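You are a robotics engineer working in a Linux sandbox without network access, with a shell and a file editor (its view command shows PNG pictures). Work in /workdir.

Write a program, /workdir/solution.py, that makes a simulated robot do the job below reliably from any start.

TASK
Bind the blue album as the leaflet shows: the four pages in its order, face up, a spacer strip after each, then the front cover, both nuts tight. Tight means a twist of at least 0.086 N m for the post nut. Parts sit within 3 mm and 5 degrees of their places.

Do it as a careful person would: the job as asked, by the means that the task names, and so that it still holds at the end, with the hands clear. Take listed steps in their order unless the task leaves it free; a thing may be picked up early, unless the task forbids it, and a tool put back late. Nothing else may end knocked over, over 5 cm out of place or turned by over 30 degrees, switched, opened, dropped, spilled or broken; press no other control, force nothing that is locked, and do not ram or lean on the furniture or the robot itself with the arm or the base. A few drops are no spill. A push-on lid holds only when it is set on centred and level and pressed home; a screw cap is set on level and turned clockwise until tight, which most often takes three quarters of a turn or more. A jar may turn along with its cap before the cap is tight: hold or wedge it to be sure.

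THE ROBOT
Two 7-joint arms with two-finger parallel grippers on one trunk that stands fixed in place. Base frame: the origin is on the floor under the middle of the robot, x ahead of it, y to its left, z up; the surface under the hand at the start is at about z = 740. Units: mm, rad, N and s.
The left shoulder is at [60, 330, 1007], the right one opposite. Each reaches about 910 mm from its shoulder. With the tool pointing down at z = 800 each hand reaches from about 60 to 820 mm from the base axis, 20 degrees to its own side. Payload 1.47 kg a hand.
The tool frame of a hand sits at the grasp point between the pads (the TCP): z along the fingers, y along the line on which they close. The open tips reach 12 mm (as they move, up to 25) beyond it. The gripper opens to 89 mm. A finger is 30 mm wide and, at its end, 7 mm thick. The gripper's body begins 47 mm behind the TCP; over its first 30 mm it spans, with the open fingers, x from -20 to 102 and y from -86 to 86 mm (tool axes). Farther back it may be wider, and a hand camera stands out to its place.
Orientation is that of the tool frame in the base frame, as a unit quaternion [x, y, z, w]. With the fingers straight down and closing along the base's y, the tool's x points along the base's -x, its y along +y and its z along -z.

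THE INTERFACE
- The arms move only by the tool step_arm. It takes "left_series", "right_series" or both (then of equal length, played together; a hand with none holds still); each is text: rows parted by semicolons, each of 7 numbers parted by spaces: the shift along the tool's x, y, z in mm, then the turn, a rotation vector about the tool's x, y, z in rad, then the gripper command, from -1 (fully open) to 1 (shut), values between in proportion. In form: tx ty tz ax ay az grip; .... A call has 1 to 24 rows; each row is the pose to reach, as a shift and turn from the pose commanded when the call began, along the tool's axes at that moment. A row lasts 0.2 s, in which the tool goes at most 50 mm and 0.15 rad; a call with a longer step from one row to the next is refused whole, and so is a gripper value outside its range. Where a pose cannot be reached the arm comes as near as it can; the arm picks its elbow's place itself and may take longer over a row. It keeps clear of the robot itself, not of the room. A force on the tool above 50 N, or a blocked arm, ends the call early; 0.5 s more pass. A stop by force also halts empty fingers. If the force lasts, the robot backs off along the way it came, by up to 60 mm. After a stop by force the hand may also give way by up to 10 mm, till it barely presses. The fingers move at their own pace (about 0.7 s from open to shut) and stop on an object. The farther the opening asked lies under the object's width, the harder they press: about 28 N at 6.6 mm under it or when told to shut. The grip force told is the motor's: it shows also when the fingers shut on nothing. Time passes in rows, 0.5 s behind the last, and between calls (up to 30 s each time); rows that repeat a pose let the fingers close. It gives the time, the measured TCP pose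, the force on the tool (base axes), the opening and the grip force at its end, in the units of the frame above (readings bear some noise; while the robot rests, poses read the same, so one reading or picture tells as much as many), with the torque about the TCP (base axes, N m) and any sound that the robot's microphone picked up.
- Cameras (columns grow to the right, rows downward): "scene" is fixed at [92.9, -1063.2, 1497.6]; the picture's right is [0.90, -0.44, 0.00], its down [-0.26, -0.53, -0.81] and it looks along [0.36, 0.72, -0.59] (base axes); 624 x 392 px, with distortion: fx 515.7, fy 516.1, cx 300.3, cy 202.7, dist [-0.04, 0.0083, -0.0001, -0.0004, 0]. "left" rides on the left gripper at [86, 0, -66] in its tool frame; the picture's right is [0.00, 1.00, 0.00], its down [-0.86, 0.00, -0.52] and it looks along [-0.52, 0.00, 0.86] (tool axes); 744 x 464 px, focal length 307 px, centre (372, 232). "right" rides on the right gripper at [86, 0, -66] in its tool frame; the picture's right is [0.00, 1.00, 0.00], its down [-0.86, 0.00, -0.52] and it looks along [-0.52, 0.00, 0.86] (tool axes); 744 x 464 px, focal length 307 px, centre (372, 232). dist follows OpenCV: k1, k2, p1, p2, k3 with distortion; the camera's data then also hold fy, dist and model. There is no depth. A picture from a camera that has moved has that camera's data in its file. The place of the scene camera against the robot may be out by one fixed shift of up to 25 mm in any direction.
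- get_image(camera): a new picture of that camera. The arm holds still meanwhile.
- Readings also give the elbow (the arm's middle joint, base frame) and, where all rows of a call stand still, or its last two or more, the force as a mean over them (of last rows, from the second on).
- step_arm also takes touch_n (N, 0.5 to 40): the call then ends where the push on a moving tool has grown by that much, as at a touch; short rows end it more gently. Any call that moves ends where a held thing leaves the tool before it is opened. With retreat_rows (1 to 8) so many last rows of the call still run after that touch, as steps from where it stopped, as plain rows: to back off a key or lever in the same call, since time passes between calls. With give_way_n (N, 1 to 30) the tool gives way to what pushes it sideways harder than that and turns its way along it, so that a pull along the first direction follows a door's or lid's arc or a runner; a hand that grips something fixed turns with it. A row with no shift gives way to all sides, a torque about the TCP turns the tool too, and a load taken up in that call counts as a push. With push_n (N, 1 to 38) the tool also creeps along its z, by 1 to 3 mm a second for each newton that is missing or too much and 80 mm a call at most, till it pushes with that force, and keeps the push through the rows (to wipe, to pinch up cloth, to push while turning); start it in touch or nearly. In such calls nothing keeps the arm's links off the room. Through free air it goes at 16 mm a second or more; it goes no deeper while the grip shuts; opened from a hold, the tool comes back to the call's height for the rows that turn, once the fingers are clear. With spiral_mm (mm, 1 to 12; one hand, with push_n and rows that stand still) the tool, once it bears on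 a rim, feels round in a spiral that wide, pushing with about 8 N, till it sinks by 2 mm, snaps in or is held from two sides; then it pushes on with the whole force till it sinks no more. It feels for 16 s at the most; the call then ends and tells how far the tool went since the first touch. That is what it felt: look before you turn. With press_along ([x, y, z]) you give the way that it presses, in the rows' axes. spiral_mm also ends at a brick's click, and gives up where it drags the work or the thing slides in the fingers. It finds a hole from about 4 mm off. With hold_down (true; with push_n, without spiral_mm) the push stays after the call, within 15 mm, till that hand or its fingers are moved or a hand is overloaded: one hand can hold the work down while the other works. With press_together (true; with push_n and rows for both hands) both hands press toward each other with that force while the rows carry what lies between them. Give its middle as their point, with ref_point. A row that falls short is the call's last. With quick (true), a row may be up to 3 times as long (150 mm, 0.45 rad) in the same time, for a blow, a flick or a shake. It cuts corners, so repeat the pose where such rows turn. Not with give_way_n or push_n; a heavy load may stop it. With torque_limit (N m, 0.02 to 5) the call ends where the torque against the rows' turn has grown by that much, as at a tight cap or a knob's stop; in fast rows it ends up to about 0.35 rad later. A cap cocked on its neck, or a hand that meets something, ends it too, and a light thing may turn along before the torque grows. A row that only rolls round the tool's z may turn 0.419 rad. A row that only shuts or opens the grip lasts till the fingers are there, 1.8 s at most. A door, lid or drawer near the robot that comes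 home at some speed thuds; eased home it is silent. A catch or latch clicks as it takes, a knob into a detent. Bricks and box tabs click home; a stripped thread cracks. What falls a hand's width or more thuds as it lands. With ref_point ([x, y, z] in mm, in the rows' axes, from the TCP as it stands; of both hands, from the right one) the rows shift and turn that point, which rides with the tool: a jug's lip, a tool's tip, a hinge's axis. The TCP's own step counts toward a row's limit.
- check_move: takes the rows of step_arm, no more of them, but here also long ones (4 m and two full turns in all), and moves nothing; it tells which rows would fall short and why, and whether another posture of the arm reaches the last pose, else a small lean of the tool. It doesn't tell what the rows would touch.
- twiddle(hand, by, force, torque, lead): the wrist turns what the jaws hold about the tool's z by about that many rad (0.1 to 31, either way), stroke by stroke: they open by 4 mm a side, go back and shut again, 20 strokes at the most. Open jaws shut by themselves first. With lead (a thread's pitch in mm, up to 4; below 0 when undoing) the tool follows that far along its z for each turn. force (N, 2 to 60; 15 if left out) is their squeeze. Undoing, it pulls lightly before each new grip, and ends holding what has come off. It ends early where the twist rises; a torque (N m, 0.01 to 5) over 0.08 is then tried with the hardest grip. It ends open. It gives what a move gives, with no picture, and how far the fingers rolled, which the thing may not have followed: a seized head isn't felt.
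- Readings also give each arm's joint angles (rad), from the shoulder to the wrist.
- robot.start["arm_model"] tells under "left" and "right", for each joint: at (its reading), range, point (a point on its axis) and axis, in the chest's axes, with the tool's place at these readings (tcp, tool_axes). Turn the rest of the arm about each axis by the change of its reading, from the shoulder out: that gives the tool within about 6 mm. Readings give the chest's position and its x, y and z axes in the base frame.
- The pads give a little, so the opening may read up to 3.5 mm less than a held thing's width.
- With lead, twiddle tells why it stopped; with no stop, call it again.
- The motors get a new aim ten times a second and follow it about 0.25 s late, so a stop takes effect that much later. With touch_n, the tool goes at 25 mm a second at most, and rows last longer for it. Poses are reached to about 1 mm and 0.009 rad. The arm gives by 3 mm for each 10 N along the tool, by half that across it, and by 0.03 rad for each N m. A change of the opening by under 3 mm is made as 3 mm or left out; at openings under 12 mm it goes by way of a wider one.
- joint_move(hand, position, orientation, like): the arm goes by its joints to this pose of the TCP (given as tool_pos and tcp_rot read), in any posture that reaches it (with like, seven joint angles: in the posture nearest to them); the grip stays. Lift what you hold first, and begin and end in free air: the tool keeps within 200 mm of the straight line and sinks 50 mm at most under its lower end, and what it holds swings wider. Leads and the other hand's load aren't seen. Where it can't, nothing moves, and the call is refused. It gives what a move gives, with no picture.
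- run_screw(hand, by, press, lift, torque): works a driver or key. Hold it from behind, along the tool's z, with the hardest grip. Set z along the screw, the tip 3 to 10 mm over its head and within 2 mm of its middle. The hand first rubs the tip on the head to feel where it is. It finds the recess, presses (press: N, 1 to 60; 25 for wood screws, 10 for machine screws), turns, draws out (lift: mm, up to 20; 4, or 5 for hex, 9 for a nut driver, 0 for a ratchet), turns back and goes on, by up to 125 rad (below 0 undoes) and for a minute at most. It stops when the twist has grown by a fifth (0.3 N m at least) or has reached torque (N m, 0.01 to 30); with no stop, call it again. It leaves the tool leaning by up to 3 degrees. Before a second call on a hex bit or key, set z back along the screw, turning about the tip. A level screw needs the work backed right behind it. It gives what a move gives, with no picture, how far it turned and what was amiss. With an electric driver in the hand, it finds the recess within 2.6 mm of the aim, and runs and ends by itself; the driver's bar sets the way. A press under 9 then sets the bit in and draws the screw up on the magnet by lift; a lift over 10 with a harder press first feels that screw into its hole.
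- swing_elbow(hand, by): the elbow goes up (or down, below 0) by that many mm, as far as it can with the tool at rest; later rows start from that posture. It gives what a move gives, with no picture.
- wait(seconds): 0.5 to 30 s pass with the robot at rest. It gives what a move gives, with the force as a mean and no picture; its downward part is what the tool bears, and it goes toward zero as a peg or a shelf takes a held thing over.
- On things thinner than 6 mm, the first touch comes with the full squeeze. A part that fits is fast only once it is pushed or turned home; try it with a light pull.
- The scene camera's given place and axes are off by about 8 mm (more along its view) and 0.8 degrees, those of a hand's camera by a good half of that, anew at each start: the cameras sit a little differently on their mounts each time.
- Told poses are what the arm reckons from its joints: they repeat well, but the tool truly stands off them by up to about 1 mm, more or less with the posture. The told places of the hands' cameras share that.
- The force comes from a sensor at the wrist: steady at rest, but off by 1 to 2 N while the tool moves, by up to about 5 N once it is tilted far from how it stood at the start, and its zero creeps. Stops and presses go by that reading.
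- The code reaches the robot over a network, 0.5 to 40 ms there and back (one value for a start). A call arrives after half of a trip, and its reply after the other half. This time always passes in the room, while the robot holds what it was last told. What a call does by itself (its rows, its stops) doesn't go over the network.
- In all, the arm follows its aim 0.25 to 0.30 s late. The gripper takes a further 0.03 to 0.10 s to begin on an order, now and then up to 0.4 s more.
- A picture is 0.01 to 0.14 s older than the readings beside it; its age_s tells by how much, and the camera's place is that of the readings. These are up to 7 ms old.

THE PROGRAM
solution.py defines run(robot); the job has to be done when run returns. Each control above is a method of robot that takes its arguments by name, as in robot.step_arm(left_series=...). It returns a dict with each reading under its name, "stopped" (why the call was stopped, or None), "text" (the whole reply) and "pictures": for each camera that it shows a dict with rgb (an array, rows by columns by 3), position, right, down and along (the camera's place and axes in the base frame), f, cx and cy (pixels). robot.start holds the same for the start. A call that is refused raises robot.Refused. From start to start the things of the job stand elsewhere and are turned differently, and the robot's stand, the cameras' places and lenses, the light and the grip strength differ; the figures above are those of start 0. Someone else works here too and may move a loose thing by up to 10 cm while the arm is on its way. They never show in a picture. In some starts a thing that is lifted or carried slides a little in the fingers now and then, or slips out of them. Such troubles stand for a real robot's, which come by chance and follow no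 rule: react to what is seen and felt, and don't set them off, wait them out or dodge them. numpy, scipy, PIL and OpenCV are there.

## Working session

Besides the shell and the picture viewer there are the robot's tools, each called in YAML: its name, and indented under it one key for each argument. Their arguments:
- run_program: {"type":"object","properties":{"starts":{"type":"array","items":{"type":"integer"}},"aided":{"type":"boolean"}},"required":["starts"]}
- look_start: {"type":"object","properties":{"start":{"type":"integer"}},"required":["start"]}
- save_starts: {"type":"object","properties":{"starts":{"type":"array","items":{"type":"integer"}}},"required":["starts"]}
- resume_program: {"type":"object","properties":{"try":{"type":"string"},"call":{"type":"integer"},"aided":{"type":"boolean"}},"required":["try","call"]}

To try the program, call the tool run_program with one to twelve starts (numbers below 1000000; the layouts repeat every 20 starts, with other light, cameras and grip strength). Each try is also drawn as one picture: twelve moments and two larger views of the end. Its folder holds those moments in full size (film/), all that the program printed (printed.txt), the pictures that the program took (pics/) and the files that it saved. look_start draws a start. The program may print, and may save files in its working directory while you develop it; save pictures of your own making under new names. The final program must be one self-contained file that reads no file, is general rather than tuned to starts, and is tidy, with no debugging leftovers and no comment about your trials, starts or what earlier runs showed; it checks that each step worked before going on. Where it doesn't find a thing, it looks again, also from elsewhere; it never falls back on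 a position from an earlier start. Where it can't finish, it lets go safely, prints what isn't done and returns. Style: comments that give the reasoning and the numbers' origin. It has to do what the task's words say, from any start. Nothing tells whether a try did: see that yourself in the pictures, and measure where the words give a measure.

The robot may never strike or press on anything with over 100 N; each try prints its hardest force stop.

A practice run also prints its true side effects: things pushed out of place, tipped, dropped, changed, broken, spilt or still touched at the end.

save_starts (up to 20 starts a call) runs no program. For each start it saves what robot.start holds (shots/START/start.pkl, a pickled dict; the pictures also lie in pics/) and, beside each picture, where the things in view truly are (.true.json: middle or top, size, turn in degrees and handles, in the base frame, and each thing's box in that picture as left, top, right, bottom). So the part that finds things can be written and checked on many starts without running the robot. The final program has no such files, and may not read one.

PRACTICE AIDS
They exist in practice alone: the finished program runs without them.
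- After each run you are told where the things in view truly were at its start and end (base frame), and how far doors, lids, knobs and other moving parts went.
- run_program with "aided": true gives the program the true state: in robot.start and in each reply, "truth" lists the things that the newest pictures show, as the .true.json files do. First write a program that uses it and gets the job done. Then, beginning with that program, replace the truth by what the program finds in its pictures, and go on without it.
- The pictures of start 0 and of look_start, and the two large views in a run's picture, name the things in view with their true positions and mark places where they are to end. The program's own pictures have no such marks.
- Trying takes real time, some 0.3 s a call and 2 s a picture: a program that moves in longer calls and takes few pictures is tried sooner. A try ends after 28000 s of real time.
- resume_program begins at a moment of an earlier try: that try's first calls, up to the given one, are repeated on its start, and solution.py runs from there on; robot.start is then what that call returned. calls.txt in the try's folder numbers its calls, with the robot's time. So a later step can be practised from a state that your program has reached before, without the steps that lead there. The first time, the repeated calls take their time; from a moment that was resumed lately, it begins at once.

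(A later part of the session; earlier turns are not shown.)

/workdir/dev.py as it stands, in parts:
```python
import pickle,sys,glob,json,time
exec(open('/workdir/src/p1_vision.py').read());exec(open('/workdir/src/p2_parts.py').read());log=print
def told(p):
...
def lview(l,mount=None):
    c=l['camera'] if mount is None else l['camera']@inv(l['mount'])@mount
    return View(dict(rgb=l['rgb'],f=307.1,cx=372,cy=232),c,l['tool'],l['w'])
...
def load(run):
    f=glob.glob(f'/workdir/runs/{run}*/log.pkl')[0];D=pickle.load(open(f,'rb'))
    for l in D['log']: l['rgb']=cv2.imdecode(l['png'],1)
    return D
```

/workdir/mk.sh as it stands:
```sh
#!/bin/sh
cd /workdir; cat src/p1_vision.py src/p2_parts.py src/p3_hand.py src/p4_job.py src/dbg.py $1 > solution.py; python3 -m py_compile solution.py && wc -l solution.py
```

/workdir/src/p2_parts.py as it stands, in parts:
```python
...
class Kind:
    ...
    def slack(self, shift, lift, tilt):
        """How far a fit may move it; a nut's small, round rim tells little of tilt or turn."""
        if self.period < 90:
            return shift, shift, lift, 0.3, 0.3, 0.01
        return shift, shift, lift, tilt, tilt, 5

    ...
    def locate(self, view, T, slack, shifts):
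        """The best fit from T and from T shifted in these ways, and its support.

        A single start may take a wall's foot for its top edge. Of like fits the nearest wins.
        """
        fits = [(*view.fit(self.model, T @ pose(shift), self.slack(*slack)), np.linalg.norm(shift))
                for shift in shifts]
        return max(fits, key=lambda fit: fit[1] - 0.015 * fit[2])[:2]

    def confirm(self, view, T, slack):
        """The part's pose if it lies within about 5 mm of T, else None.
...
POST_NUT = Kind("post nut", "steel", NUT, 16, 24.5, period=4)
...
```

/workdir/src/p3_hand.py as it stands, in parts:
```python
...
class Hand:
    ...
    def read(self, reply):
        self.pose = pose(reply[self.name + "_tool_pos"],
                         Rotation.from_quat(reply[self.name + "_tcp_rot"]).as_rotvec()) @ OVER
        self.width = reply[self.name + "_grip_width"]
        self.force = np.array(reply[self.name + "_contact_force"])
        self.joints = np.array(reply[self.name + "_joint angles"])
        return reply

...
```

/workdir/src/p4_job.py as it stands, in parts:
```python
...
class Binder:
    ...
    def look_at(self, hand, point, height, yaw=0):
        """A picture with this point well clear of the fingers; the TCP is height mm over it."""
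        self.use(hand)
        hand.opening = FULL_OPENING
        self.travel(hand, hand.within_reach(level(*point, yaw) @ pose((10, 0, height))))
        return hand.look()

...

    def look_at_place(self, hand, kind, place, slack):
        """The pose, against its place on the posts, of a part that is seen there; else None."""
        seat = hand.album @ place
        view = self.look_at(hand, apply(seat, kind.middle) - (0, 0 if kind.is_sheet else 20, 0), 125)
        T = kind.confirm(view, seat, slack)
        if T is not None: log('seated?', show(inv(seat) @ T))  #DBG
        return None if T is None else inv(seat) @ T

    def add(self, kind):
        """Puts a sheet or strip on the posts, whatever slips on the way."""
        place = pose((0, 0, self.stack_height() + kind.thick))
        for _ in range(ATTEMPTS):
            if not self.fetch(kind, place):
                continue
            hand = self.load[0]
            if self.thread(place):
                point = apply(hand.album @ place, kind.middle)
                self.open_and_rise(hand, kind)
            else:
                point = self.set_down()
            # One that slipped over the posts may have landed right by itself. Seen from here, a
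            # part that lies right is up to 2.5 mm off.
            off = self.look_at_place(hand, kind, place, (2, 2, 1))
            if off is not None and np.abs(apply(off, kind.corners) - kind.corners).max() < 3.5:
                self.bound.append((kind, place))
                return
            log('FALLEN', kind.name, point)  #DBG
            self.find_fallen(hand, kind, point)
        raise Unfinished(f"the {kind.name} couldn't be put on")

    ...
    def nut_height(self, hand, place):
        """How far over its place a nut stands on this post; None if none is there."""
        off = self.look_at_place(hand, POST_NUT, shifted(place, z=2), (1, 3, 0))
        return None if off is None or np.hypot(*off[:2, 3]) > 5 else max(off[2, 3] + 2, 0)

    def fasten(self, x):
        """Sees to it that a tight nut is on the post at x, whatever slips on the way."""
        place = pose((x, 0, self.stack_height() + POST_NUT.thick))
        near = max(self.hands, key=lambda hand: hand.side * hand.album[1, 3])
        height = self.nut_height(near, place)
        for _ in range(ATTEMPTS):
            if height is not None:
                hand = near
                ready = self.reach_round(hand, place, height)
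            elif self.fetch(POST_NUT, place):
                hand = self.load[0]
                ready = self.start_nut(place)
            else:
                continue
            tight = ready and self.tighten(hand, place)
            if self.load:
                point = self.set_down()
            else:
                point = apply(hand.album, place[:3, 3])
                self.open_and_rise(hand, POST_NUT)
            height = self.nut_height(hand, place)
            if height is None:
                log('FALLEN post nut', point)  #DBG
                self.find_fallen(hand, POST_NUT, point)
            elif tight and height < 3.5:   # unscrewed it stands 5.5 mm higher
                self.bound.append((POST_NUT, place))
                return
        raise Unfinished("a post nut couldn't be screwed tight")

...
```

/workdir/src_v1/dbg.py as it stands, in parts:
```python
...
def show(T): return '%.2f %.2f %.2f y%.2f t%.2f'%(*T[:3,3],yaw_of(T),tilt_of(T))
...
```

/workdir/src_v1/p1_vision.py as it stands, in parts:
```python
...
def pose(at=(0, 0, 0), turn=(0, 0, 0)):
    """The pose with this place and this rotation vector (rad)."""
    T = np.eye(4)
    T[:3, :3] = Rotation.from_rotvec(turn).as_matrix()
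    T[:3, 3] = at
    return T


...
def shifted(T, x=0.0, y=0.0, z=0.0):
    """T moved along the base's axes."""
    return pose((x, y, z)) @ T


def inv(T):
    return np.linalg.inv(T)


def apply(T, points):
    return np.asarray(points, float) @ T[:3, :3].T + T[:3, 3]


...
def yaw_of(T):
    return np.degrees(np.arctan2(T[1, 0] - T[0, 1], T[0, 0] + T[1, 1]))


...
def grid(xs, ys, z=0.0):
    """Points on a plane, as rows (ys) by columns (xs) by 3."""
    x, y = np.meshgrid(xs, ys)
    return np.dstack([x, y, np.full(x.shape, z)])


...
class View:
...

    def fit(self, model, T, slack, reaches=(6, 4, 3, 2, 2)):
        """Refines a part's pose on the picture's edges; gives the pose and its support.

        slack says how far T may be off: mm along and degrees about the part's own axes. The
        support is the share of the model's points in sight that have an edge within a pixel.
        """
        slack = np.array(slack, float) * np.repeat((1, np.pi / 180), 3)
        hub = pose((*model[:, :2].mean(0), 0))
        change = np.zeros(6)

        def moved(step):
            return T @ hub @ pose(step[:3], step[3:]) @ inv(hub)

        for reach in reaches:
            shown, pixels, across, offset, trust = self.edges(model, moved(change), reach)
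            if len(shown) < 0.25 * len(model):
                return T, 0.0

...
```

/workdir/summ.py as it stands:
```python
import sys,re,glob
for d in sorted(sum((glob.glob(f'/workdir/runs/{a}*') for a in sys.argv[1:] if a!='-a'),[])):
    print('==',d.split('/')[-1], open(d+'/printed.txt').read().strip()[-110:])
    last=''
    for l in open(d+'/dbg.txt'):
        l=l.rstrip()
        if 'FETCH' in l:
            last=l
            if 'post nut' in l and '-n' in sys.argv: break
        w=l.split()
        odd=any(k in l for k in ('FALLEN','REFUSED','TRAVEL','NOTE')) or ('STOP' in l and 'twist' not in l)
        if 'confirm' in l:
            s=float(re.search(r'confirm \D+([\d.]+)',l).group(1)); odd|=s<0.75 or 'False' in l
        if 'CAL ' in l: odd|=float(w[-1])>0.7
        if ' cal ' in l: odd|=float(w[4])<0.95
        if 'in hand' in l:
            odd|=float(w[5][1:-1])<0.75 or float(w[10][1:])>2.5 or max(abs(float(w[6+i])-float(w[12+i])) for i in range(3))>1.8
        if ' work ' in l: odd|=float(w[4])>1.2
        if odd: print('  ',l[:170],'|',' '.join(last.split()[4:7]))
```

View /workdir/v/a.png

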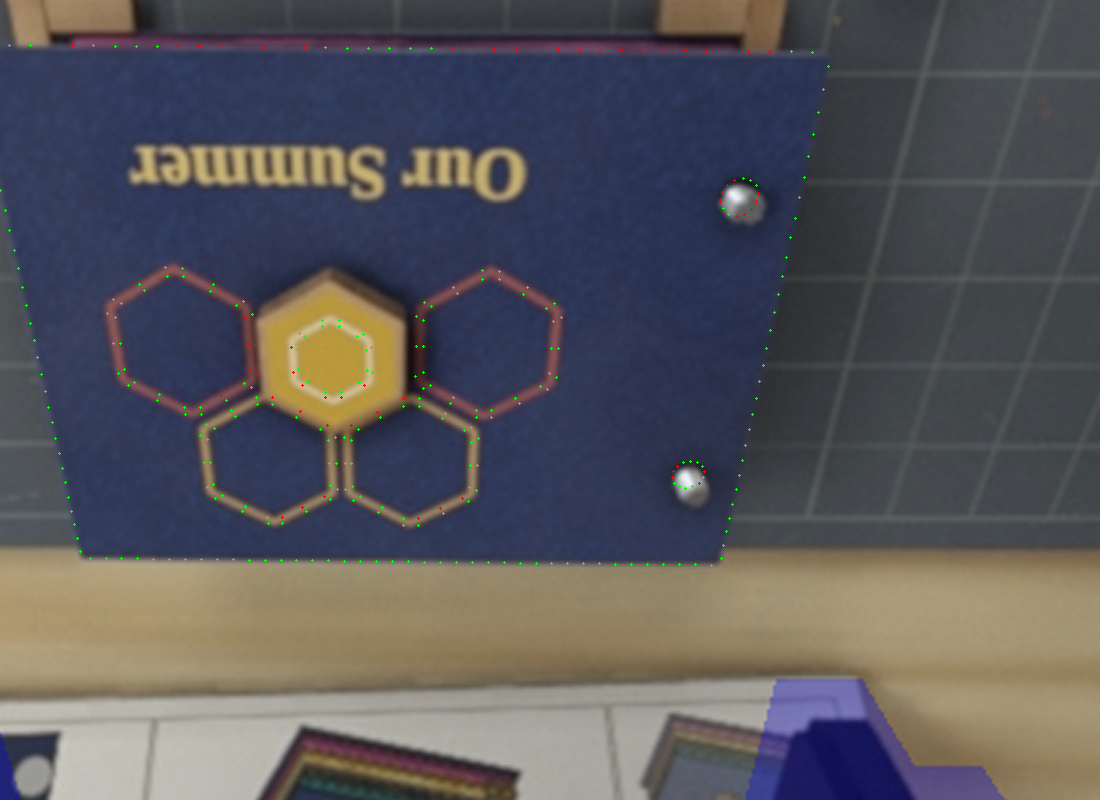

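```bash
cd /workdir; python3 - <<'E'
p='src/p1_vision.py';s=open(p).read()
s=s.replace("def fit(self, model, T, slack, reaches=(6, 4, 3, 2, 2)):","def fit(self, model, T, slack, reaches=(6, 4, 3, 2, 2), shift=(0, 0, 0)):")
s=s.replace('''        slack says how far T may be off: mm along and degrees about the part's own axes. The
        support is the share of the model's points in sight that have an edge within a pixel.
''','''        slack says how far T may be off: mm along and degrees about the part's own axes. The fit
        starts from T with this shift. The support is the share of the model's points in sight
        that have an edge within a pixel.
''')
s=s.replace("        change = np.zeros(6)\n","        change = np.append(shift, np.zeros(3))\n")
open(p,'w').write(s)
p='src/p2_parts.py';s=open(p).read()
s=s.replace("view.fit(self.model, T @ pose(shift), self.slack(*slack))","view.fit(self.model, T, self.slack(*slack), shift=shift)")
open(p,'w').write(s)
p='src/p4_job.py';s=open(p).read()
a=s.index("            # One that slipped over the posts may");b=s.index("                self.bound.append((kind, place))")
s=s[:a]+'''            # One that slipped over the posts may have landed right by itself.
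            if self.lies_on_stack(hand, kind, place):
'''+s[b:]
s=s.replace('''    def add(self, kind):''','''    def lies_on_stack(self, hand, kind, place):
        """Looks whether a sheet or strip is on both posts, with no corner standing up."""
        off = self.look_at_place(hand, kind, place, (1, 2, 1))
        # Its holes let it lie 0.7 mm and 1.2 degrees off, and the camera errs by up to 2 mm.
        return (off is not None and np.hypot(*off[:2, 3]) < 2.8 and abs(yaw_of(off)) < 3
                and -5 < apply(off, kind.corners)[:, 2].max() < 3.5)

    def add(self, kind):''')
s=s.replace("shifted(place, z=2), (1, 3, 0))","shifted(place, z=2), (0.2, 4, 0))")
s=s.replace("return None if off is None or np.hypot(*off[:2, 3]) > 5 else max(off[2, 3] + 2, 0)","return None if off is None or np.hypot(*off[:2, 3]) > 3 else max(off[2, 3] + 2, 0)")
open(p,'w').write(s)
E
./mk.sh; cat > a4.py <<'E'
from dev import *
import re
log=lambda *a:None
import dev;dev.log=log
for run in sys.argv[1:]:
  for d in sorted(glob.glob(f'/workdir/runs/{run}*')):
    D=load(d.split('/')[-1]);L=D['log'];out=[]
    for l in open(d+'/dbg.txt'):
        p=int(l.split()[1][1:])
        if 'confirm post nut' in l and float(l.split()[9])>818:
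            v=lview(L[p]);a=L[p]['album'];x=32*np.sign(float(l.split()[7])-a[0,3]);T=a@pose((x,0,70))
            U,s=POST_NUT.locate(v,T,(.2,4,0),grid((0,-3,3),(0,-3,3)).reshape(-1,3));e=inv(T)@U
            out.append('%d:%.2f(%.1f %.1f %.1f)'%(p,s,e[0,3],e[1,3],e[2,3]+2))
    print(d[-12:],*out)
E
python3 a4.py 018 017_start43 017_start48
```

```text
1220 solution.py
/018_start50 81:0.20(0.0 -0.0 6.7) 85:0.71(-0.0 -0.0 -0.9) 86:0.16(0.0 0.0 8.1) 90:0.71(-0.0 0.0 -1.7) 91:0.62(-0.0 0.1 -1.8) 92:0.73(-0.0 -0.0 -1.3) 93:0.65(-0.0 -0.0 -1.8) 94:0.58(-0.0 0.0 -1.6) 95:0.60(-0.0 0.0 -1.5) 96:0.62(-0.0 -0.1 -1.3)
/018_start52 63:0.35(0.0 0.0 8.4) 67:0.69(-0.0 -0.1 -0.1) 68:0.16(0.0 -0.0 2.3) 72:1.00(-0.1 0.0 -0.2) 73:1.00(-0.0 -0.1 0.3) 74:1.00(-0.1 0.0 0.4)
/017_start43 66:0.79(-0.0 -0.0 0.8) 67:0.78(-0.1 0.0 -1.8) 68:0.75(0.0 -0.0 -1.6) 69:1.00(-0.1 0.1 -0.8) 73:0.79(-0.0 0.0 1.7) 74:0.65(0.0 0.1 -0.5) 75:0.60(-0.1 0.1 -0.9) 76:0.90(-0.1 0.0 -1.8)
/017_start48 66:0.77(-0.0 -0.0 1.1) 67:0.78(-0.0 -0.0 -1.2) 68:0.71(-0.0 -0.0 -1.2) 69:0.65(0.0 -0.1 -2.4) 73:0.77(0.1 0.1 1.7) 74:0.75(-0.0 0.0 -0.7) 75:0.67(-0.0 0.0 -1.1) 76:1.00(-0.1 0.1 -0.4)
```

```bash
cd /workdir; python3 - <<'E'
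p='src/p4_job.py';s=open(p).read()
a=s.index("    def look_at_place(");b=s.index("    def add(self")
s=s[:a]+'''    def lies_on_stack(self, hand, kind, place):
        """Looks whether a sheet or strip is on both posts, with no corner standing up."""
        seat = hand.album @ place
        T = kind.confirm(self.look_at(hand, apply(seat, kind.middle), 125), seat, (1, 2, 1))
        if T is None:
            return False
        off = inv(seat) @ T
        log('seated?', show(off))  #DBG
        # Its holes let it lie 0.7 mm and 1.2 degrees off, and the camera errs by up to 2 mm.
        return (np.hypot(*off[:2, 3]) < 2.8 and abs(yaw_of(off)) < 3
                and -5 < apply(off, kind.corners)[:, 2].max() < 3.5)

'''+s[b:]
a=s.index("        off = self.look_at_place(hand, POST_NUT");b=s.index("    def fasten(")
s=s[:a]+'''        seat = apply(hand.album, place[:3, 3])
        view = self.look_at(hand, seat - (0, 20, 0), 110)
        T = POST_NUT.confirm(view, pose(seat + (0, 0, 2)), (3, 3, 0))
        if T is None:
            return None
        # Its size tells the distance poorly; better is where the line of sight meets the post.
        sight, to_seat = T[:3, 3] - view.camera[:3, 3], seat - view.camera[:3, 3]
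        off = sight * (to_seat[:2] @ sight[:2]) / (sight[:2] @ sight[:2]) - to_seat
        log('seated? nut', off)  #DBG
        return max(off[2], 0) if np.hypot(*off[:2]) < 3 and -5 < off[2] < 10 else None

'''+s[b:]
open(p,'w').write(s)
E
./mk.sh
```

```text
1225 solution.py
```

run_program:
  starts: [53,54,55,56,57,58,59,64,66,71]

```text
start 53: the program ran to its end; ended at 869 s after 362 calls; force stops 0; side effects: none; picture: runs/019_start53/film.png
truly, at the start (base frame, mm): pink page middle [385.0, -214.0, 755.0], turned -88.0 degrees; spacer strip middle [385.0, -345.0, 753.0], turned -87.0 degrees; yellow page middle [540.0, 216.0, 755.0], turned -93.0 degrees; spacer strip middle [385.0, 345.0, 753.0], turned -92.0 degrees; black page middle [540.0, -214.0, 755.0], turned -92.0 degrees; spacer strip middle [540.0, -345.0, 753.0], turned -93.0 degrees; teal page middle [385.0, 216.0, 755.0], turned -87.0 degrees; spacer strip middle [540.0, 345.0, 753.0], turned -88.0 degrees; front cover middle [372.0, 0.0, 755.0], turned -92.0 degrees; post nut middle [448.0, -113.0, 757.0], turned -90.0 degrees; post nut middle [448.0, 113.0, 757.0], turned -90.0 degrees; grey project board middle [460.0, 0.0, 747.0], turned -90.0 degrees; back cover middle [535.0, 0.0, 781.0], turned -90.0 degrees
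truly, at the end (base frame, mm): pink page middle [535.0, 2.0, 759.0], turned -90.0 degrees; yellow page middle [535.0, 0.0, 771.0], turned -90.0 degrees; black page middle [535.0, 2.0, 783.0], turned -90.0 degrees; teal page middle [535.0, 1.0, 795.0], turned -90.0 degrees; front cover middle [535.0, 1.0, 807.0], turned -90.0 degrees; post nut middle [567.0, 68.0, 813.0], turned -93.0 degrees; post nut middle [503.0, 68.0, 813.0], turned -113.0 degrees; grey project board middle [460.0, 0.0, 747.0], turned -90.0 degrees; back cover middle [535.0, 0.0, 781.0], turned -90.0 degrees; napkin middle [730.0, 561.0, 767.0], its own corners [[629.0, 667.0, 785.0], [667.0, 530.0, 740.0], [822.0, 466.0, 748.0], [881.0, 547.0, 755.0]], 23% lying open
The album is bound and both nuts are tight.

start 54: the program ran to its end; ended at 866 s after 356 calls; force stops 0; side effects: none; picture: runs/019_start54/film.png
truly, at the start (base frame, mm): pink page middle [335.0, -114.0, 755.0], turned -88.0 degrees; spacer strip middle [335.0, -245.0, 753.0], turned -87.0 degrees; yellow page middle [490.0, 316.0, 755.0], turned -93.0 degrees; spacer strip middle [366.0, 458.0, 753.0], turned 52.0 degrees; black page middle [490.0, -114.0, 755.0], turned -92.0 degrees; spacer strip middle [491.0, -262.0, 753.0], turned -121.0 degrees; teal page middle [335.0, 316.0, 755.0], turned -87.0 degrees; spacer strip middle [483.0, 452.0, 753.0], turned -136.0 degrees; front cover middle [322.0, 100.0, 755.0], turned -92.0 degrees; post nut middle [398.0, -13.0, 757.0], turned -90.0 degrees; post nut middle [398.0, 213.0, 757.0], turned -90.0 degrees; back cover middle [485.0, 100.0, 781.0], turned -90.0 degrees; grey project board middle [410.0, 100.0, 747.0], turned -90.0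 degrees; album leaflet middle [738.0, 189.0, 873.0], turned -81.0 degrees
truly, at the end (base frame, mm): pink page middle [484.0, 101.0, 759.0], turned -90.0 degrees; yellow page middle [485.0, 101.0, 771.0], turned -90.0 degrees; black page middle [485.0, 101.0, 783.0], turned -90.0 degrees; teal page middle [485.0, 101.0, 795.0], turned -90.0 degrees; front cover middle [486.0, 100.0, 807.0], turned -90.0 degrees; post nut middle [517.0, 168.0, 813.0], turned -111.0 degrees; post nut middle [453.0, 168.0, 813.0], turned -117.0 degrees; grey project board middle [410.0, 100.0, 747.0], turned -90.0 degrees; back cover middle [485.0, 100.0, 781.0], turned -90.0 degrees; album leaflet middle [738.0, 189.0, 873.0], turned -81.0 degrees
The album is bound and both nuts are tight.

start 55: the program ran to its end; ended at 799 s after 342 calls; force stops 0; side effects: none; picture: runs/019_start55/film.png
truly, at the start (base frame, mm): pink page middle [385.0, -164.0, 755.0], turned -88.0 degrees; spacer strip middle [417.0, -302.0, 753.0], turned 66.0 degrees; yellow page middle [540.0, 266.0, 755.0], turned -93.0 degrees; spacer strip middle [385.0, 395.0, 753.0], turned -92.0 degrees; black page middle [540.0, -164.0, 755.0], turned -92.0 degrees; spacer strip middle [540.0, -295.0, 753.0], turned -93.0 degrees; teal page middle [385.0, 266.0, 755.0], turned -87.0 degrees; spacer strip middle [540.0, 395.0, 753.0], turned -88.0 degrees; front cover middle [372.0, 50.0, 755.0], turned -92.0 degrees; post nut middle [448.0, -63.0, 757.0], turned -90.0 degrees; post nut middle [448.0, 163.0, 757.0], turned -90.0 degrees; grey project board middle [460.0, 50.0, 747.0], turned -90.0 degrees; back cover middle [535.0, 50.0, 781.0], turned -90.0 degrees
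truly, at the end (base frame, mm): pink page middle [535.0, 51.0, 759.0], turned -90.0 degrees; yellow page middle [536.0, 51.0, 771.0], turned -90.0 degrees; black page middle [536.0, 51.0, 783.0], turned -90.0 degrees; teal page middle [536.0, 51.0, 795.0], turned -90.0 degrees; front cover middle [535.0, 51.0, 807.0], turned -90.0 degrees; post nut middle [567.0, 118.0, 813.0], turned -97.0 degrees; post nut middle [503.0, 118.0, 813.0], turned -121.0 degrees; grey project board middle [460.0, 50.0, 747.0], turned -90.0 degrees; back cover middle [535.0, 50.0, 781.0], turned -90.0 degrees
The album is bound and both nuts are tight.

start 56: the program ran to its end; ended at 812 s after 336 calls; force stops 0; side effects: none; picture: runs/019_start56/film.png
truly, at the start (base frame, mm): pink page middle [385.0, -214.0, 755.0], turned -88.0 degrees; spacer strip middle [385.0, -345.0, 753.0], turned -87.0 degrees; yellow page middle [540.0, 216.0, 755.0], turned -93.0 degrees; spacer strip middle [385.0, 345.0, 753.0], turned -92.0 degrees; black page middle [540.0, -214.0, 755.0], turned -92.0 degrees; spacer strip middle [540.0, -345.0, 753.0], turned -93.0 degrees; teal page middle [385.0, 216.0, 755.0], turned -87.0 degrees; spacer strip middle [540.0, 345.0, 753.0], turned -88.0 degrees; front cover middle [372.0, 0.0, 755.0], turned -92.0 degrees; post nut middle [448.0, -113.0, 757.0], turned -90.0 degrees; post nut middle [448.0, 113.0, 757.0], turned -90.0 degrees; grey project board middle [460.0, 0.0, 747.0], turned -90.0 degrees; back cover middle [535.0, 0.0, 781.0], turned -90.0 degrees; album leaflet middle [791.0, -77.0, 873.0], turned -89.0 degrees
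truly, at the end (base frame, mm): pink page middle [534.0, 2.0, 759.0], turned -90.0 degrees; yellow page middle [535.0, 2.0, 771.0], turned -90.0 degrees; black page middle [535.0, 2.0, 783.0], turned -90.0 degrees; teal page middle [536.0, 1.0, 795.0], turned -90.0 degrees; front cover middle [535.0, 0.0, 807.0], turned -90.0 degrees; post nut middle [567.0, 68.0, 813.0], turned -117.0 degrees; post nut middle [503.0, 68.0, 813.0], turned -119.0 degrees; grey project board middle [460.0, 0.0, 747.0], turned -90.0 degrees; back cover middle [535.0, 0.0, 781.0], turned -90.0 degrees; napkin middle [730.0, 561.0, 767.0], its own corners [[629.0, 667.0, 785.0], [667.0, 530.0, 740.0], [822.0, 466.0, 748.0], [881.0, 547.0, 755.0]], 23% lying open
The album is bound and both nuts are tight.

start 57: the program ran to its end; ended at 850 s after 357 calls; force stops 0; side effects: none; picture: runs/019_start57/film.png
truly, at the start (base frame, mm): pink page middle [385.0, -214.0, 755.0], turned -88.0 degrees; spacer strip middle [402.0, -335.0, 753.0], turned 77.0 degrees; yellow page middle [556.0, 231.0, 755.0], turned -37.0 degrees; spacer strip middle [385.0, 345.0, 753.0], turned -92.0 degrees; black page middle [540.0, -214.0, 755.0], turned -92.0 degrees; spacer strip middle [540.0, -345.0, 753.0], turned -93.0 degrees; teal page middle [385.0, 216.0, 755.0], turned -87.0 degrees; spacer strip middle [540.0, 345.0, 753.0], turned -88.0 degrees; front cover middle [372.0, 0.0, 755.0], turned -92.0 degrees; post nut middle [448.0, -113.0, 757.0], turned -90.0 degrees; post nut middle [448.0, 113.0, 757.0], turned -90.0 degrees; grey project board middle [460.0, 0.0, 747.0], turned -90.0 degrees; back cover middle [535.0, 0.0, 781.0], turned -90.0 degrees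; album leaflet middle [809.0, 77.0, 873.0], turned -86.0 degrees
truly, at the end (base frame, mm): pink page middle [536.0, 2.0, 759.0], turned -90.0 degrees; yellow page middle [535.0, 2.0, 771.0], turned -90.0 degrees; black page middle [536.0, 2.0, 783.0], turned -90.0 degrees; teal page middle [535.0, 2.0, 795.0], turned -90.0 degrees; front cover middle [536.0, 1.0, 807.0], turned -90.0 degrees; post nut middle [567.0, 68.0, 813.0], turned -121.0 degrees; post nut middle [503.0, 68.0, 813.0], turned -119.0 degrees; grey project board middle [460.0, 0.0, 747.0], turned -90.0 degrees; back cover middle [535.0, 0.0, 781.0], turned -90.0 degrees; napkin middle [731.0, 561.0, 767.0], its own corners [[629.0, 667.0, 785.0], [667.0, 530.0, 740.0], [822.0, 465.0, 748.0], [881.0, 546.0, 755.0]], 23% lying open
The album is bound and both nuts are tight.

start 58: the program ran to its end; ended at 853 s after 364 calls; force stops 0; side effects: none; picture: runs/019_start58/film.png
truly, at the start (base frame, mm): pink page middle [330.0, -182.0, 755.0], turned 77.0 degrees; spacer strip middle [335.0, -295.0, 753.0], turned -87.0 degrees; yellow page middle [490.0, 266.0, 755.0], turned -93.0 degrees; spacer strip middle [335.0, 395.0, 753.0], turned -92.0 degrees; black page middle [490.0, -164.0, 755.0], turned -92.0 degrees; spacer strip middle [488.0, -309.0, 753.0], turned 179.0 degrees; teal page middle [335.0, 266.0, 755.0], turned -87.0 degrees; spacer strip middle [492.0, 413.0, 753.0], turned -171.0 degrees; front cover middle [322.0, 50.0, 755.0], turned -92.0 degrees; post nut middle [398.0, -63.0, 757.0], turned -90.0 degrees; post nut middle [398.0, 163.0, 757.0], turned -90.0 degrees; grey project board middle [410.0, 50.0, 747.0], turned -90.0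 degrees; back cover middle [485.0, 50.0, 781.0], turned -90.0 degrees; album leaflet middle [715.0, -57.0, 873.0], turned -83.0 degrees; napkin middle [680.0, 611.0, 767.0], its own corners [[579.0, 717.0, 785.0], [617.0, 580.0, 740.0], [772.0, 516.0, 748.0], [831.0, 597.0, 755.0]], 23% lying open
truly, at the end (base frame, mm): pink page middle [485.0, 51.0, 759.0], turned -90.0 degrees; yellow page middle [485.0, 51.0, 771.0], turned -90.0 degrees; black page middle [485.0, 51.0, 783.0], turned -90.0 degrees; teal page middle [485.0, 51.0, 795.0], turned -90.0 degrees; front cover middle [485.0, 50.0, 807.0], turned -90.0 degrees; post nut middle [517.0, 118.0, 813.0], turned -121.0 degrees; post nut middle [453.0, 118.0, 813.0], turned -120.0 degrees; grey project board middle [410.0, 50.0, 747.0], turned -90.0 degrees; back cover middle [485.0, 50.0, 781.0], turned -90.0 degrees; napkin middle [680.0, 611.0, 767.0], its own corners [[579.0, 717.0, 785.0], [617.0, 580.0, 740.0], [772.0, 516.0, 748.0], [831.0, 597.0, 755.0]], 23% lying open
The album is bound and both nuts are tight.

start 59: the program ran to its end; ended at 830 s after 333 calls; force stops 0; side effects: none; picture: runs/019_start59/film.png
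truly, at the start (base frame, mm): pink page middle [435.0, -214.0, 755.0], turned -88.0 degrees; spacer strip middle [435.0, -345.0, 753.0], turned -87.0 degrees; yellow page middle [590.0, 216.0, 755.0], turned -93.0 degrees; spacer strip middle [435.0, 345.0, 753.0], turned -92.0 degrees; black page middle [590.0, -214.0, 755.0], turned -92.0 degrees; spacer strip middle [590.0, -345.0, 753.0], turned -93.0 degrees; teal page middle [435.0, 216.0, 755.0], turned -87.0 degrees; spacer strip middle [590.0, 345.0, 753.0], turned -88.0 degrees; front cover middle [422.0, 0.0, 755.0], turned -92.0 degrees; post nut middle [498.0, -113.0, 757.0], turned -90.0 degrees; post nut middle [498.0, 113.0, 757.0], turned -90.0 degrees; grey project board middle [510.0, 0.0, 747.0], turned -90.0 degrees; back cover middle [585.0, 0.0, 781.0], turned -90.0 degrees
truly, at the end (base frame, mm): pink page middle [584.0, 2.0, 759.0], turned -90.0 degrees; spacer strip middle [585.0, 69.0, 760.0], turned -90.0 degrees; yellow page middle [585.0, 1.0, 771.0], turned -90.0 degrees; black page middle [585.0, 1.0, 783.0], turned -89.0 degrees; spacer strip middle [585.0, 68.0, 772.0], turned -90.0 degrees; teal page middle [585.0, 1.0, 795.0], turned -89.0 degrees; front cover middle [586.0, 1.0, 807.0], turned -89.0 degrees; post nut middle [617.0, 69.0, 813.0], turned -118.0 degrees; post nut middle [553.0, 68.0, 813.0], turned -122.0 degrees; grey project board middle [510.0, 0.0, 747.0], turned -90.0 degrees
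The album is bound and both nuts are tight.

start 64: the program ran to its end; ended at 858 s after 347 calls; force stops 0; side effects: none; picture: runs/019_start64/film.png
truly, at the start (base frame, mm): pink page middle [485.0, -164.0, 755.0], turned -88.0 degrees; spacer strip middle [485.0, -295.0, 753.0], turned -87.0 degrees; yellow page middle [640.0, 266.0, 755.0], turned -93.0 degrees; spacer strip middle [485.0, 395.0, 753.0], turned -92.0 degrees; black page middle [640.0, -164.0, 755.0], turned -92.0 degrees; spacer strip middle [624.0, -292.0, 753.0], turned 107.0 degrees; teal page middle [485.0, 266.0, 755.0], turned -87.0 degrees; spacer strip middle [640.0, 395.0, 753.0], turned -88.0 degrees; front cover middle [472.0, 50.0, 755.0], turned -92.0 degrees; post nut middle [548.0, -63.0, 757.0], turned -90.0 degrees; post nut middle [548.0, 163.0, 757.0], turned -90.0 degrees; grey project board middle [560.0, 50.0, 747.0], turned -90.0 degrees; back cover middle [635.0, 50.0, 781.0], turned -90.0 degrees
truly, at the end (base frame, mm): pink page middle [635.0, 51.0, 759.0], turned -90.0 degrees; spacer strip middle [635.0, 118.0, 784.0], turned -90.0 degrees; yellow page middle [635.0, 51.0, 771.0], turned -90.0 degrees; spacer strip middle [635.0, 118.0, 796.0], turned -89.0 degrees; black page middle [635.0, 51.0, 783.0], turned -90.0 degrees; spacer strip middle [635.0, 118.0, 760.0], turned 90.0 degrees; teal page middle [635.0, 51.0, 795.0], turned -90.0 degrees; spacer strip middle [635.0, 118.0, 772.0], turned -90.0 degrees; front cover middle [636.0, 50.0, 807.0], turned -90.0 degrees; post nut middle [667.0, 118.0, 813.0], turned -114.0 degrees; post nut middle [603.0, 118.0, 813.0], turned -115.0 degrees; grey project board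 middle [560.0, 50.0, 747.0], turned -90.0 degrees; back cover middle [635.0, 50.0, 781.0], turned -90.0 degrees
The album is bound and both nuts are tight.

start 66: the program ran to its end; ended at 866 s after 379 calls; force stops 0; side effects: none; picture: runs/019_start66/film.png
truly, at the start (base frame, mm): pink page middle [385.0, -214.0, 755.0], turned -88.0 degrees; spacer strip middle [406.0, -346.0, 753.0], turned 87.0 degrees; yellow page middle [540.0, 216.0, 755.0], turned -93.0 degrees; spacer strip middle [385.0, 345.0, 753.0], turned -92.0 degrees; black page middle [540.0, -214.0, 755.0], turned -92.0 degrees; spacer strip middle [540.0, -345.0, 753.0], turned -93.0 degrees; teal page middle [385.0, 216.0, 755.0], turned -87.0 degrees; spacer strip middle [528.0, 362.0, 753.0], turned -4.0 degrees; front cover middle [372.0, 0.0, 755.0], turned -92.0 degrees; post nut middle [448.0, -113.0, 757.0], turned -90.0 degrees; post nut middle [448.0, 113.0, 757.0], turned -90.0 degrees; grey project board middle [460.0, 0.0, 747.0], turned -90.0 degrees; back cover middle [535.0, 0.0, 781.0], turned -90.0 degrees; album leaflet middle [743.0, -34.0, 873.0], turned -88.0 degrees; napkin middle [730.0, 561.0, 767.0], its own corners [[629.0, 667.0, 785.0], [667.0, 530.0, 740.0], [822.0, 466.0, 748.0], [881.0, 547.0, 755.0]], 23% lying open
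truly, at the end (base frame, mm): pink page middle [536.0, 1.0, 759.0], turned -90.0 degrees; yellow page middle [535.0, 1.0, 771.0], turned -90.0 degrees; black page middle [535.0, 1.0, 783.0], turned -90.0 degrees; teal page middle [535.0, 1.0, 795.0], turned -90.0 degrees; front cover middle [536.0, 0.0, 807.0], turned -90.0 degrees; post nut middle [567.0, 68.0, 813.0], turned -89.0 degrees; post nut middle [503.0, 68.0, 813.0], turned -121.0 degrees; grey project board middle [460.0, 0.0, 747.0], turned -90.0 degrees; back cover middle [535.0, 0.0, 781.0], turned -90.0 degrees; napkin middle [730.0, 561.0, 767.0], its own corners [[629.0, 667.0, 785.0], [667.0, 530.0, 740.0], [822.0, 466.0, 748.0], [881.0, 547.0, 755.0]], 23% lying open
The album is bound and both nuts are tight.

start 71: the program ran to its end; ended at 870 s after 346 calls; force stops 0; side effects: none; picture: runs/019_start71/film.png
truly, at the start (base frame, mm): pink page middle [435.0, -314.0, 755.0], turned -88.0 degrees; spacer strip middle [451.0, -454.0, 753.0], turned 54.0 degrees; yellow page middle [590.0, 116.0, 755.0], turned -93.0 degrees; spacer strip middle [465.0, 251.0, 753.0], turned -115.0 degrees; black page middle [590.0, -314.0, 755.0], turned -92.0 degrees; spacer strip middle [590.0, -445.0, 753.0], turned -93.0 degrees; teal page middle [435.0, 116.0, 755.0], turned -87.0 degrees; spacer strip middle [590.0, 245.0, 753.0], turned -88.0 degrees; front cover middle [422.0, -100.0, 755.0], turned -92.0 degrees; post nut middle [498.0, -213.0, 757.0], turned -90.0 degrees; post nut middle [498.0, 13.0, 757.0], turned -90.0 degrees; grey project board middle [510.0, -100.0, 747.0], turned -90.0 degrees; back cover middle [585.0, -100.0, 781.0], turned -90.0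 degrees
truly, at the end (base frame, mm): pink page middle [584.0, -100.0, 759.0], turned -90.0 degrees; spacer strip middle [585.0, -33.0, 760.0], turned 90.0 degrees; yellow page middle [585.0, -99.0, 771.0], turned -90.0 degrees; spacer strip middle [584.0, -32.0, 784.0], turned 90.0 degrees; black page middle [584.0, -100.0, 783.0], turned -90.0 degrees; spacer strip middle [585.0, -33.0, 772.0], turned -90.0 degrees; teal page middle [585.0, -99.0, 795.0], turned -90.0 degrees; spacer strip middle [585.0, -32.0, 796.0], turned -90.0 degrees; front cover middle [586.0, -100.0, 807.0], turned -90.0 degrees; post nut middle [617.0, -32.0, 813.0], turned -113.0 degrees; post nut middle [553.0, -32.0, 813.0], turned -112.0 degrees; grey project board middle [510.0, -100.0, 747.0], turned -90.0 degrees; back cover middle [585.0, -100.0, 781.0], turned -90.0 degrees; napkin middle [781.0, 461.0, 767.0], its own corners [[679.0, 567.0, 785.0], [717.0, 430.0, 740.0], [872.0, 366.0, 748.0], [931.0, 447.0, 755.0]], 23% lying open
The album is bound and both nuts are tight.
```

```bash
cd /workdir; cp solution.py good_019.py; cp -r src src_v2; python3 summ.py 019 | grep -v 'confirm post nut 0.[0-4].* 8[12][0-9]\.'; grep -h 'seated? nut' runs/019*/dbg.txt | awk '{print $NF}' | tr -d ']' | sort -n | tr '\n' ' '
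```

```text
== 019_start53 The album is bound and both nuts are tight.
   [136 p37 207s] confirm spacer strip 0.67 533.74 68.68 776.76 y0.16 t0.05 True | spacer strip right
   [194 p49 285s] STOP step_arm stopped in row 5 (left hand): the held thing left the tool; the commanded pose is now the measured one | teal page left
   [194 p49 285s] TRAVEL stopped in row 5 (left hand): the held thing left the tool; the commanded pose is now the measured one 426.30 142.40 863.20 y2.52 t0.26 535.06 -14.8 | teal page left
   [198 p50 290s] confirm teal page 0.38 532.16 65.96 789.42 y-0.08 t0.55 False | teal page left
   [198 p50 290s] FALLEN teal page [425.35 157.97 837.98] | teal page left
== 019_start54 The album is bound and both nuts are tight.
   [92 p30 148s] in hand [0.94] -0.38 -82.19 30.58 y-0.08 t0.69 was 0.11 -82.07 24.97 y-0.14 t0.40 | yellow page left
   [132 p39 203s] STOP step_arm stopped in row 6 (right hand): the held thing left the tool; the commanded pose is now the measured one | black page right
   [136 p40 208s] confirm black page 0.35 484.46 166.90 783.70 y0.04 t1.21 True | black page right
   [136 p40 208s] FALLEN black page [ 490.34 -114.9   830.32] | black page right
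   [188 p50 291s] in hand [0.9] -0.56 0.33 15.25 y-0.31 t0.13 was -1.17 0.03 17.09 y0.05 t1.19 | spacer strip left
   [247 p63 369s] confirm front cover 0.74 325.23 168.00 752.48 y-1.79 t0.52 True | front cover left
== 019_start55 The album is bound and both nuts are tight.
   [101 p30 155s] in hand [0.98] 0.74 -81.38 25.11 y-0.04 t0.08 was 0.65 -83.18 24.83 y-0.19 t0.06 | yellow page left
== 019_start56 The album is bound and both nuts are tight.
   [100 p31 158s] in hand [0.93] 0.22 -81.75 30.52 y-0.10 t0.36 was -0.21 -81.73 25.31 y-0.12 t0.40 | yellow page left
   [130 p37 203s] confirm spacer strip 0.74 533.89 67.59 776.74 y-0.16 t0.15 True | spacer strip right
   [174 p46 260s] in hand [0.86] 0.32 -0.12 20.05 y-0.04 t0.86 was 0.45 -0.15 16.72 y-0.12 t0.43 | spacer strip left
   [239 p61 347s] in hand [0.69] 0.53 -81.95 25.39 y0.07 t0.44 was 0.48 -82.04 25.83 y0.01 t0.33 | front cover left
== 019_start57 The album is bound and both nuts are tight.
== 019_start58 The album is bound and both nuts are tight.
   [60 p21 101s] in hand [0.88] 0.51 -82.89 28.98 y-179.97 t0.54 was 0.17 -82.92 26.57 y179.96 t0.16 | pink page right
   [105 p30 171s] in hand [0.93] -0.45 -81.48 28.24 y0.02 t0.12 was 0.36 -81.87 25.15 y0.21 t0.10 | yellow page left
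   [151 p39 238s] STOP step_arm stopped in row 6 (right hand): the held thing left the tool; the commanded pose is now the measured one | black page right
   [155 p40 243s] confirm black page 0.38 483.29 118.20 779.37 y0.33 t0.36 True | black page right
   [155 p40 243s] FALLEN black page [ 490.21 -163.68  826.73] | black page right
   [172 p45 271s] in hand [0.74] 1.07 -82.49 26.90 y-0.07 t0.19 was 0.67 -82.63 26.89 y-0.01 t0.23 | black page right
   [263 p65 396s] in hand [0.74] 0.26 -81.09 25.56 y-0.33 t0.23 was 0.47 -81.64 25.28 y-0.18 t0.21 | front cover left
== 019_start59 The album is bound and both nuts are tight.
== 019_start64 The album is bound and both nuts are tight.
   [74 p25 122s] in hand [0.91] -6.78 0.12 19.85 y-0.37 t14.08 was -6.48 -0.76 19.91 y0.27 t14.03 | spacer strip right
   [78 p26 126s] in hand [0.78] -6.99 0.05 20.29 y0.00 t13.75 was -6.78 0.12 19.85 y-0.37 t14.08 | spacer strip right
   [90 p29 144s] confirm yellow page 0.22 641.10 328.95 750.88 y-3.98 t0.70 False | yellow page left
   [141 p40 211s] confirm spacer strip 0.7 635.32 117.82 778.20 y0.15 t0.08 True | spacer strip left
   [173 p48 261s] in hand [0.9] -7.11 0.06 20.00 y-0.08 t14.37 was -7.17 0.05 19.40 y-0.15 t14.45 | spacer strip right
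   [177 p49 270s] in hand [0.86] -7.40 0.24 20.36 y-0.02 t14.17 was -7.11 0.06 20.00 y-0.08 t14.37 | spacer strip right
   [271 p69 402s] work 1.5 3 1.4 32.03 -0.43 74.55 y0.11 t0.37 [-0.8  0.9  0.5] | post nut left
   [272 p69 407s] work 2.0 3 3.1 32.05 0.37 72.85 y0.23 t0.06 [-2.3  1.6 -0.2] | post nut left
== 019_start66 The album is bound and both nuts are tight.
   [136 p37 210s] confirm spacer strip 0.7 533.52 68.46 778.37 y0.07 t0.09 True | spacer strip right
   [257 p65 377s] confirm post nut 0.24 445.93 -113.13 766.80 y-0.00 t0.05 True | post nut right
   [316 p74 618s] work 1.5 3 -0.8 -31.93 0.91 76.81 y-0.02 t0.12 [ 0.  -0.7  0.9] | post nut left
   [318 p74 624s] work 2.0 3 -0.5 -32.13 1.21 76.51 y-0.02 t0.12 [ 0.1 -0.9  0.8] | post nut left
   [324 p75 634s] FALLEN post nut [445.89 110.85 766.12] | post nut left
== 019_start71 The album is bound and both nuts are tight.
   [270 p66 420s] work 1.5 3 2.2 31.00 0.46 73.84 y-0.11 t0.20 [-3.  -1.4 -0.4] | post nut right
-3.68 -3.19 -3.18 -2.93 -2.79 -2.74 -2.73 -2.66 -2.61 -2.55 -2.43 -2.27 -2.25 -2.24 -2.23 -2.21 -2.11 -2.01 -1.99 -1.99 -1.96 -1.89 -1.85 -1.83 -1.76 -1.73 -1.69 -1.68 -1.63 -1.35 -1.23 -1.11 -0.96 -0.86 -0.42 -0.36    0.43 
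```

```bash
cd /workdir; for d in runs/018* runs/019*; do echo == $d $(grep 'near' $d/dbg.txt | awk '{print $6,$7,$8}') truth $(grep -c zzz $d/dbg.txt); grep -v 'EXTRA get_image\|EXTRA step' $d/dbg.txt | awk '/FETCH post nut/{f=1} f' | awk '/FETCH/{printf "\n  %s yaw%s:", $7,$17} /in hand/{printf " hand %s %s %s was %s %s %s |",$7,$8,$9,$13,$14,$15} / work /{printf " r%s d%s (%s %s)",$5,$7,$8,$9}'; echo; done
```

```text
== runs/018_start50 634.56 68.78 753.97 635.42 68.32 752.46 truth 0

  left yawy0.00: hand 0.48 -0.00 14.69 was 0.15 -0.56 14.19 | r0 d2.7 (31.73 0.16)
  left yawy0.00: hand -0.76 -0.12 13.20 was -0.89 0.44 13.17 | r0 d-0.1 (-32.46 0.11) r1.0 d2.1 (-33.14 0.11)
== runs/018_start52 535.88 18.61 753.41 535.05 18.11 754.09 truth 0

  right yawy0.00: hand 0.31 0.62 15.22 was 0.50 -0.06 14.44 | r0 d-0.1 (32.35 0.19) r1.0 d1.5 (31.85 0.10)
  left yawy0.00: hand 0.34 -0.19 13.70 was -0.13 0.05 13.51 | r0 d-0.7 (-31.89 -0.66) r1.0 d-0.6 (-31.59 0.33) r1.0 d-0.2 (-32.12 -0.04) r1.5 d1.7 (-32.45 0.06)
== runs/019_start53 534.96 67.72 753.50 534.47 68.31 753.25 truth 0

  right yawy0.00: hand 0.05 0.41 14.08 was 0.44 -0.08 14.03 | r0 d-0.4 (31.99 0.31) r1.0 d2.4 (31.19 -0.12)
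  left yawy0.00: hand 0.30 -0.01 13.39 was 0.18 0.26 13.39 | r0 d-0.4 (-31.75 -0.11) r1.0 d2.3 (-32.45 0.19)
== runs/019_start54 485.11 168.16 753.84 486.29 167.52 754.07 truth 0

  right yawy0.00: hand 0.36 0.65 13.62 was 0.12 -0.25 13.74 | r0 d-0.3 (32.16 0.34) r1.0 d0.9 (31.71 -0.51) r1.0 d1.9 (32.01 0.19)
  left yawy0.00: hand 0.75 0.12 14.13 was 0.26 0.27 13.70 | r0 d-0.6 (-31.42 -0.30) r1.0 d0.5 (-32.15 0.07) r1.0 d2.2 (-32.65 0.20)
== runs/019_start55 534.34 117.47 753.20 534.59 118.81 752.93 truth 0

  right yawy0.00: hand 0.05 0.11 12.80 was 0.00 0.71 13.44 | r0 d-0.6 (32.18 0.45) r1.0 d2.2 (31.65 0.30)
  left yawy0.00: hand -0.27 0.75 13.93 was -0.39 0.86 13.82 | r0 d0.0 (-31.78 0.02) r1.0 d1.8 (-32.31 0.25)
== runs/019_start56 534.46 68.79 753.66 534.05 67.89 753.19 truth 0

  right yawy0.00: hand 0.20 0.37 14.35 was 0.17 -0.05 13.74 | r0 d0.3 (31.83 0.53) r1.0 d2.7 (31.80 -0.07)
  left yawy0.00: hand -0.29 0.21 13.15 was -0.46 0.15 12.58 | r0 d0.3 (-32.81 -0.58) r1.0 d2.5 (-33.01 0.02)
== runs/019_start57 535.00 68.24 753.66 534.23 67.66 753.20 truth 0

  right yawy0.00: hand 0.44 0.34 13.06 was 0.20 -0.39 13.07 | r0 d-0.5 (32.37 -0.31) r1.0 d-0.0 (31.87 -0.11) r1.0 d2.3 (31.97 0.19)
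  left yawy0.00: hand 0.72 -0.03 13.21 was 0.45 -0.46 13.23 | r0 d-0.3 (-31.68 0.41) r1.0 d0.4 (-32.08 0.21) r1.0 d2.3 (-31.98 0.21)
== runs/019_start58 484.68 117.51 753.65 484.86 118.64 752.75 truth 0

  right yawy0.00: hand 0.24 -0.48 13.05 was 0.02 -0.19 13.09 | r0 d0.6 (31.61 0.11) r1.0 d2.0 (31.21 0.58)
  left yawy0.00: hand 0.41 0.64 13.72 was 0.47 0.39 13.41 | r0 d-0.5 (-32.23 -0.07) r1.0 d1.9 (-32.83 0.46)
== runs/019_start59 584.50 68.05 753.68 585.05 68.45 752.76 truth 0

  right yawy0.00: hand -0.49 -0.83 13.81 was -0.26 0.43 13.70 | r0 d-0.7 (32.15 0.24) r1.0 d0.8 (31.55 0.14) r1.0 d1.9 (32.05 0.44)
  left yawy0.00: hand 0.78 0.04 13.04 was 0.27 0.02 13.02 | r0 d-0.8 (-31.41 -0.08) r1.0 d0.0 (-32.23 0.37) r1.0 d1.6 (-32.06 -0.16)
== runs/019_start64 635.70 118.21 754.30 633.89 117.88 752.36 truth 0

  left yawy0.00: hand 0.06 0.00 12.74 was -0.49 0.03 12.16 | r0 d0.7 (32.20 -0.33) r1.0 d0.5 (32.42 0.37) r1.0 d0.4 (33.13 -0.73) r1.5 d1.4 (32.03 -0.43) r2.0 d3.1 (32.05 0.37)
  left yawy0.00: hand -0.24 0.03 13.56 was 0.12 0.22 13.59 | r0 d-0.4 (-32.04 -0.11) r1.0 d2.0 (-32.67 0.16)
== runs/019_start66 535.32 67.85 753.41 534.56 68.46 754.37 truth 0

  right yawy0.00:
  right yawy0.00: hand -0.30 0.11 13.29 was -0.19 0.15 13.15 | r0 d0.4 (31.70 -0.17) r1.0 d1.8 (31.70 0.33)
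  left yawy0.00: hand 0.89 0.14 13.88 was 0.40 0.11 13.69 | r0 d-0.9 (-32.00 -0.19) r1.0 d-0.8 (-31.63 0.71) r1.0 d-0.8 (-31.73 0.81) r1.5 d-0.8 (-31.93 0.91) r2.0 d-0.5 (-32.13 1.21)
  left yawy0.00: hand 0.50 0.12 14.16 was 0.55 0.26 13.99 | r0 d-1.1 (-31.43 -0.05) r1.0 d1.7 (-31.93 0.47)
== runs/019_start71 585.61 -31.88 755.41 584.84 -32.00 752.82 truth 0

  right yawy0.00: hand -0.16 0.24 13.54 was -0.26 -0.34 13.49 | r0 d-0.4 (31.92 0.11) r1.0 d-0.4 (31.72 0.18) r1.0 d-0.2 (31.72 0.88) r1.5 d2.2 (31.00 0.46)
  left yawy0.00: hand -0.51 0.70 13.60 was -0.37 -0.22 13.66 | r0 d0.0 (-32.20 -0.29) r1.0 d1.9 (-32.87 -0.27)
```

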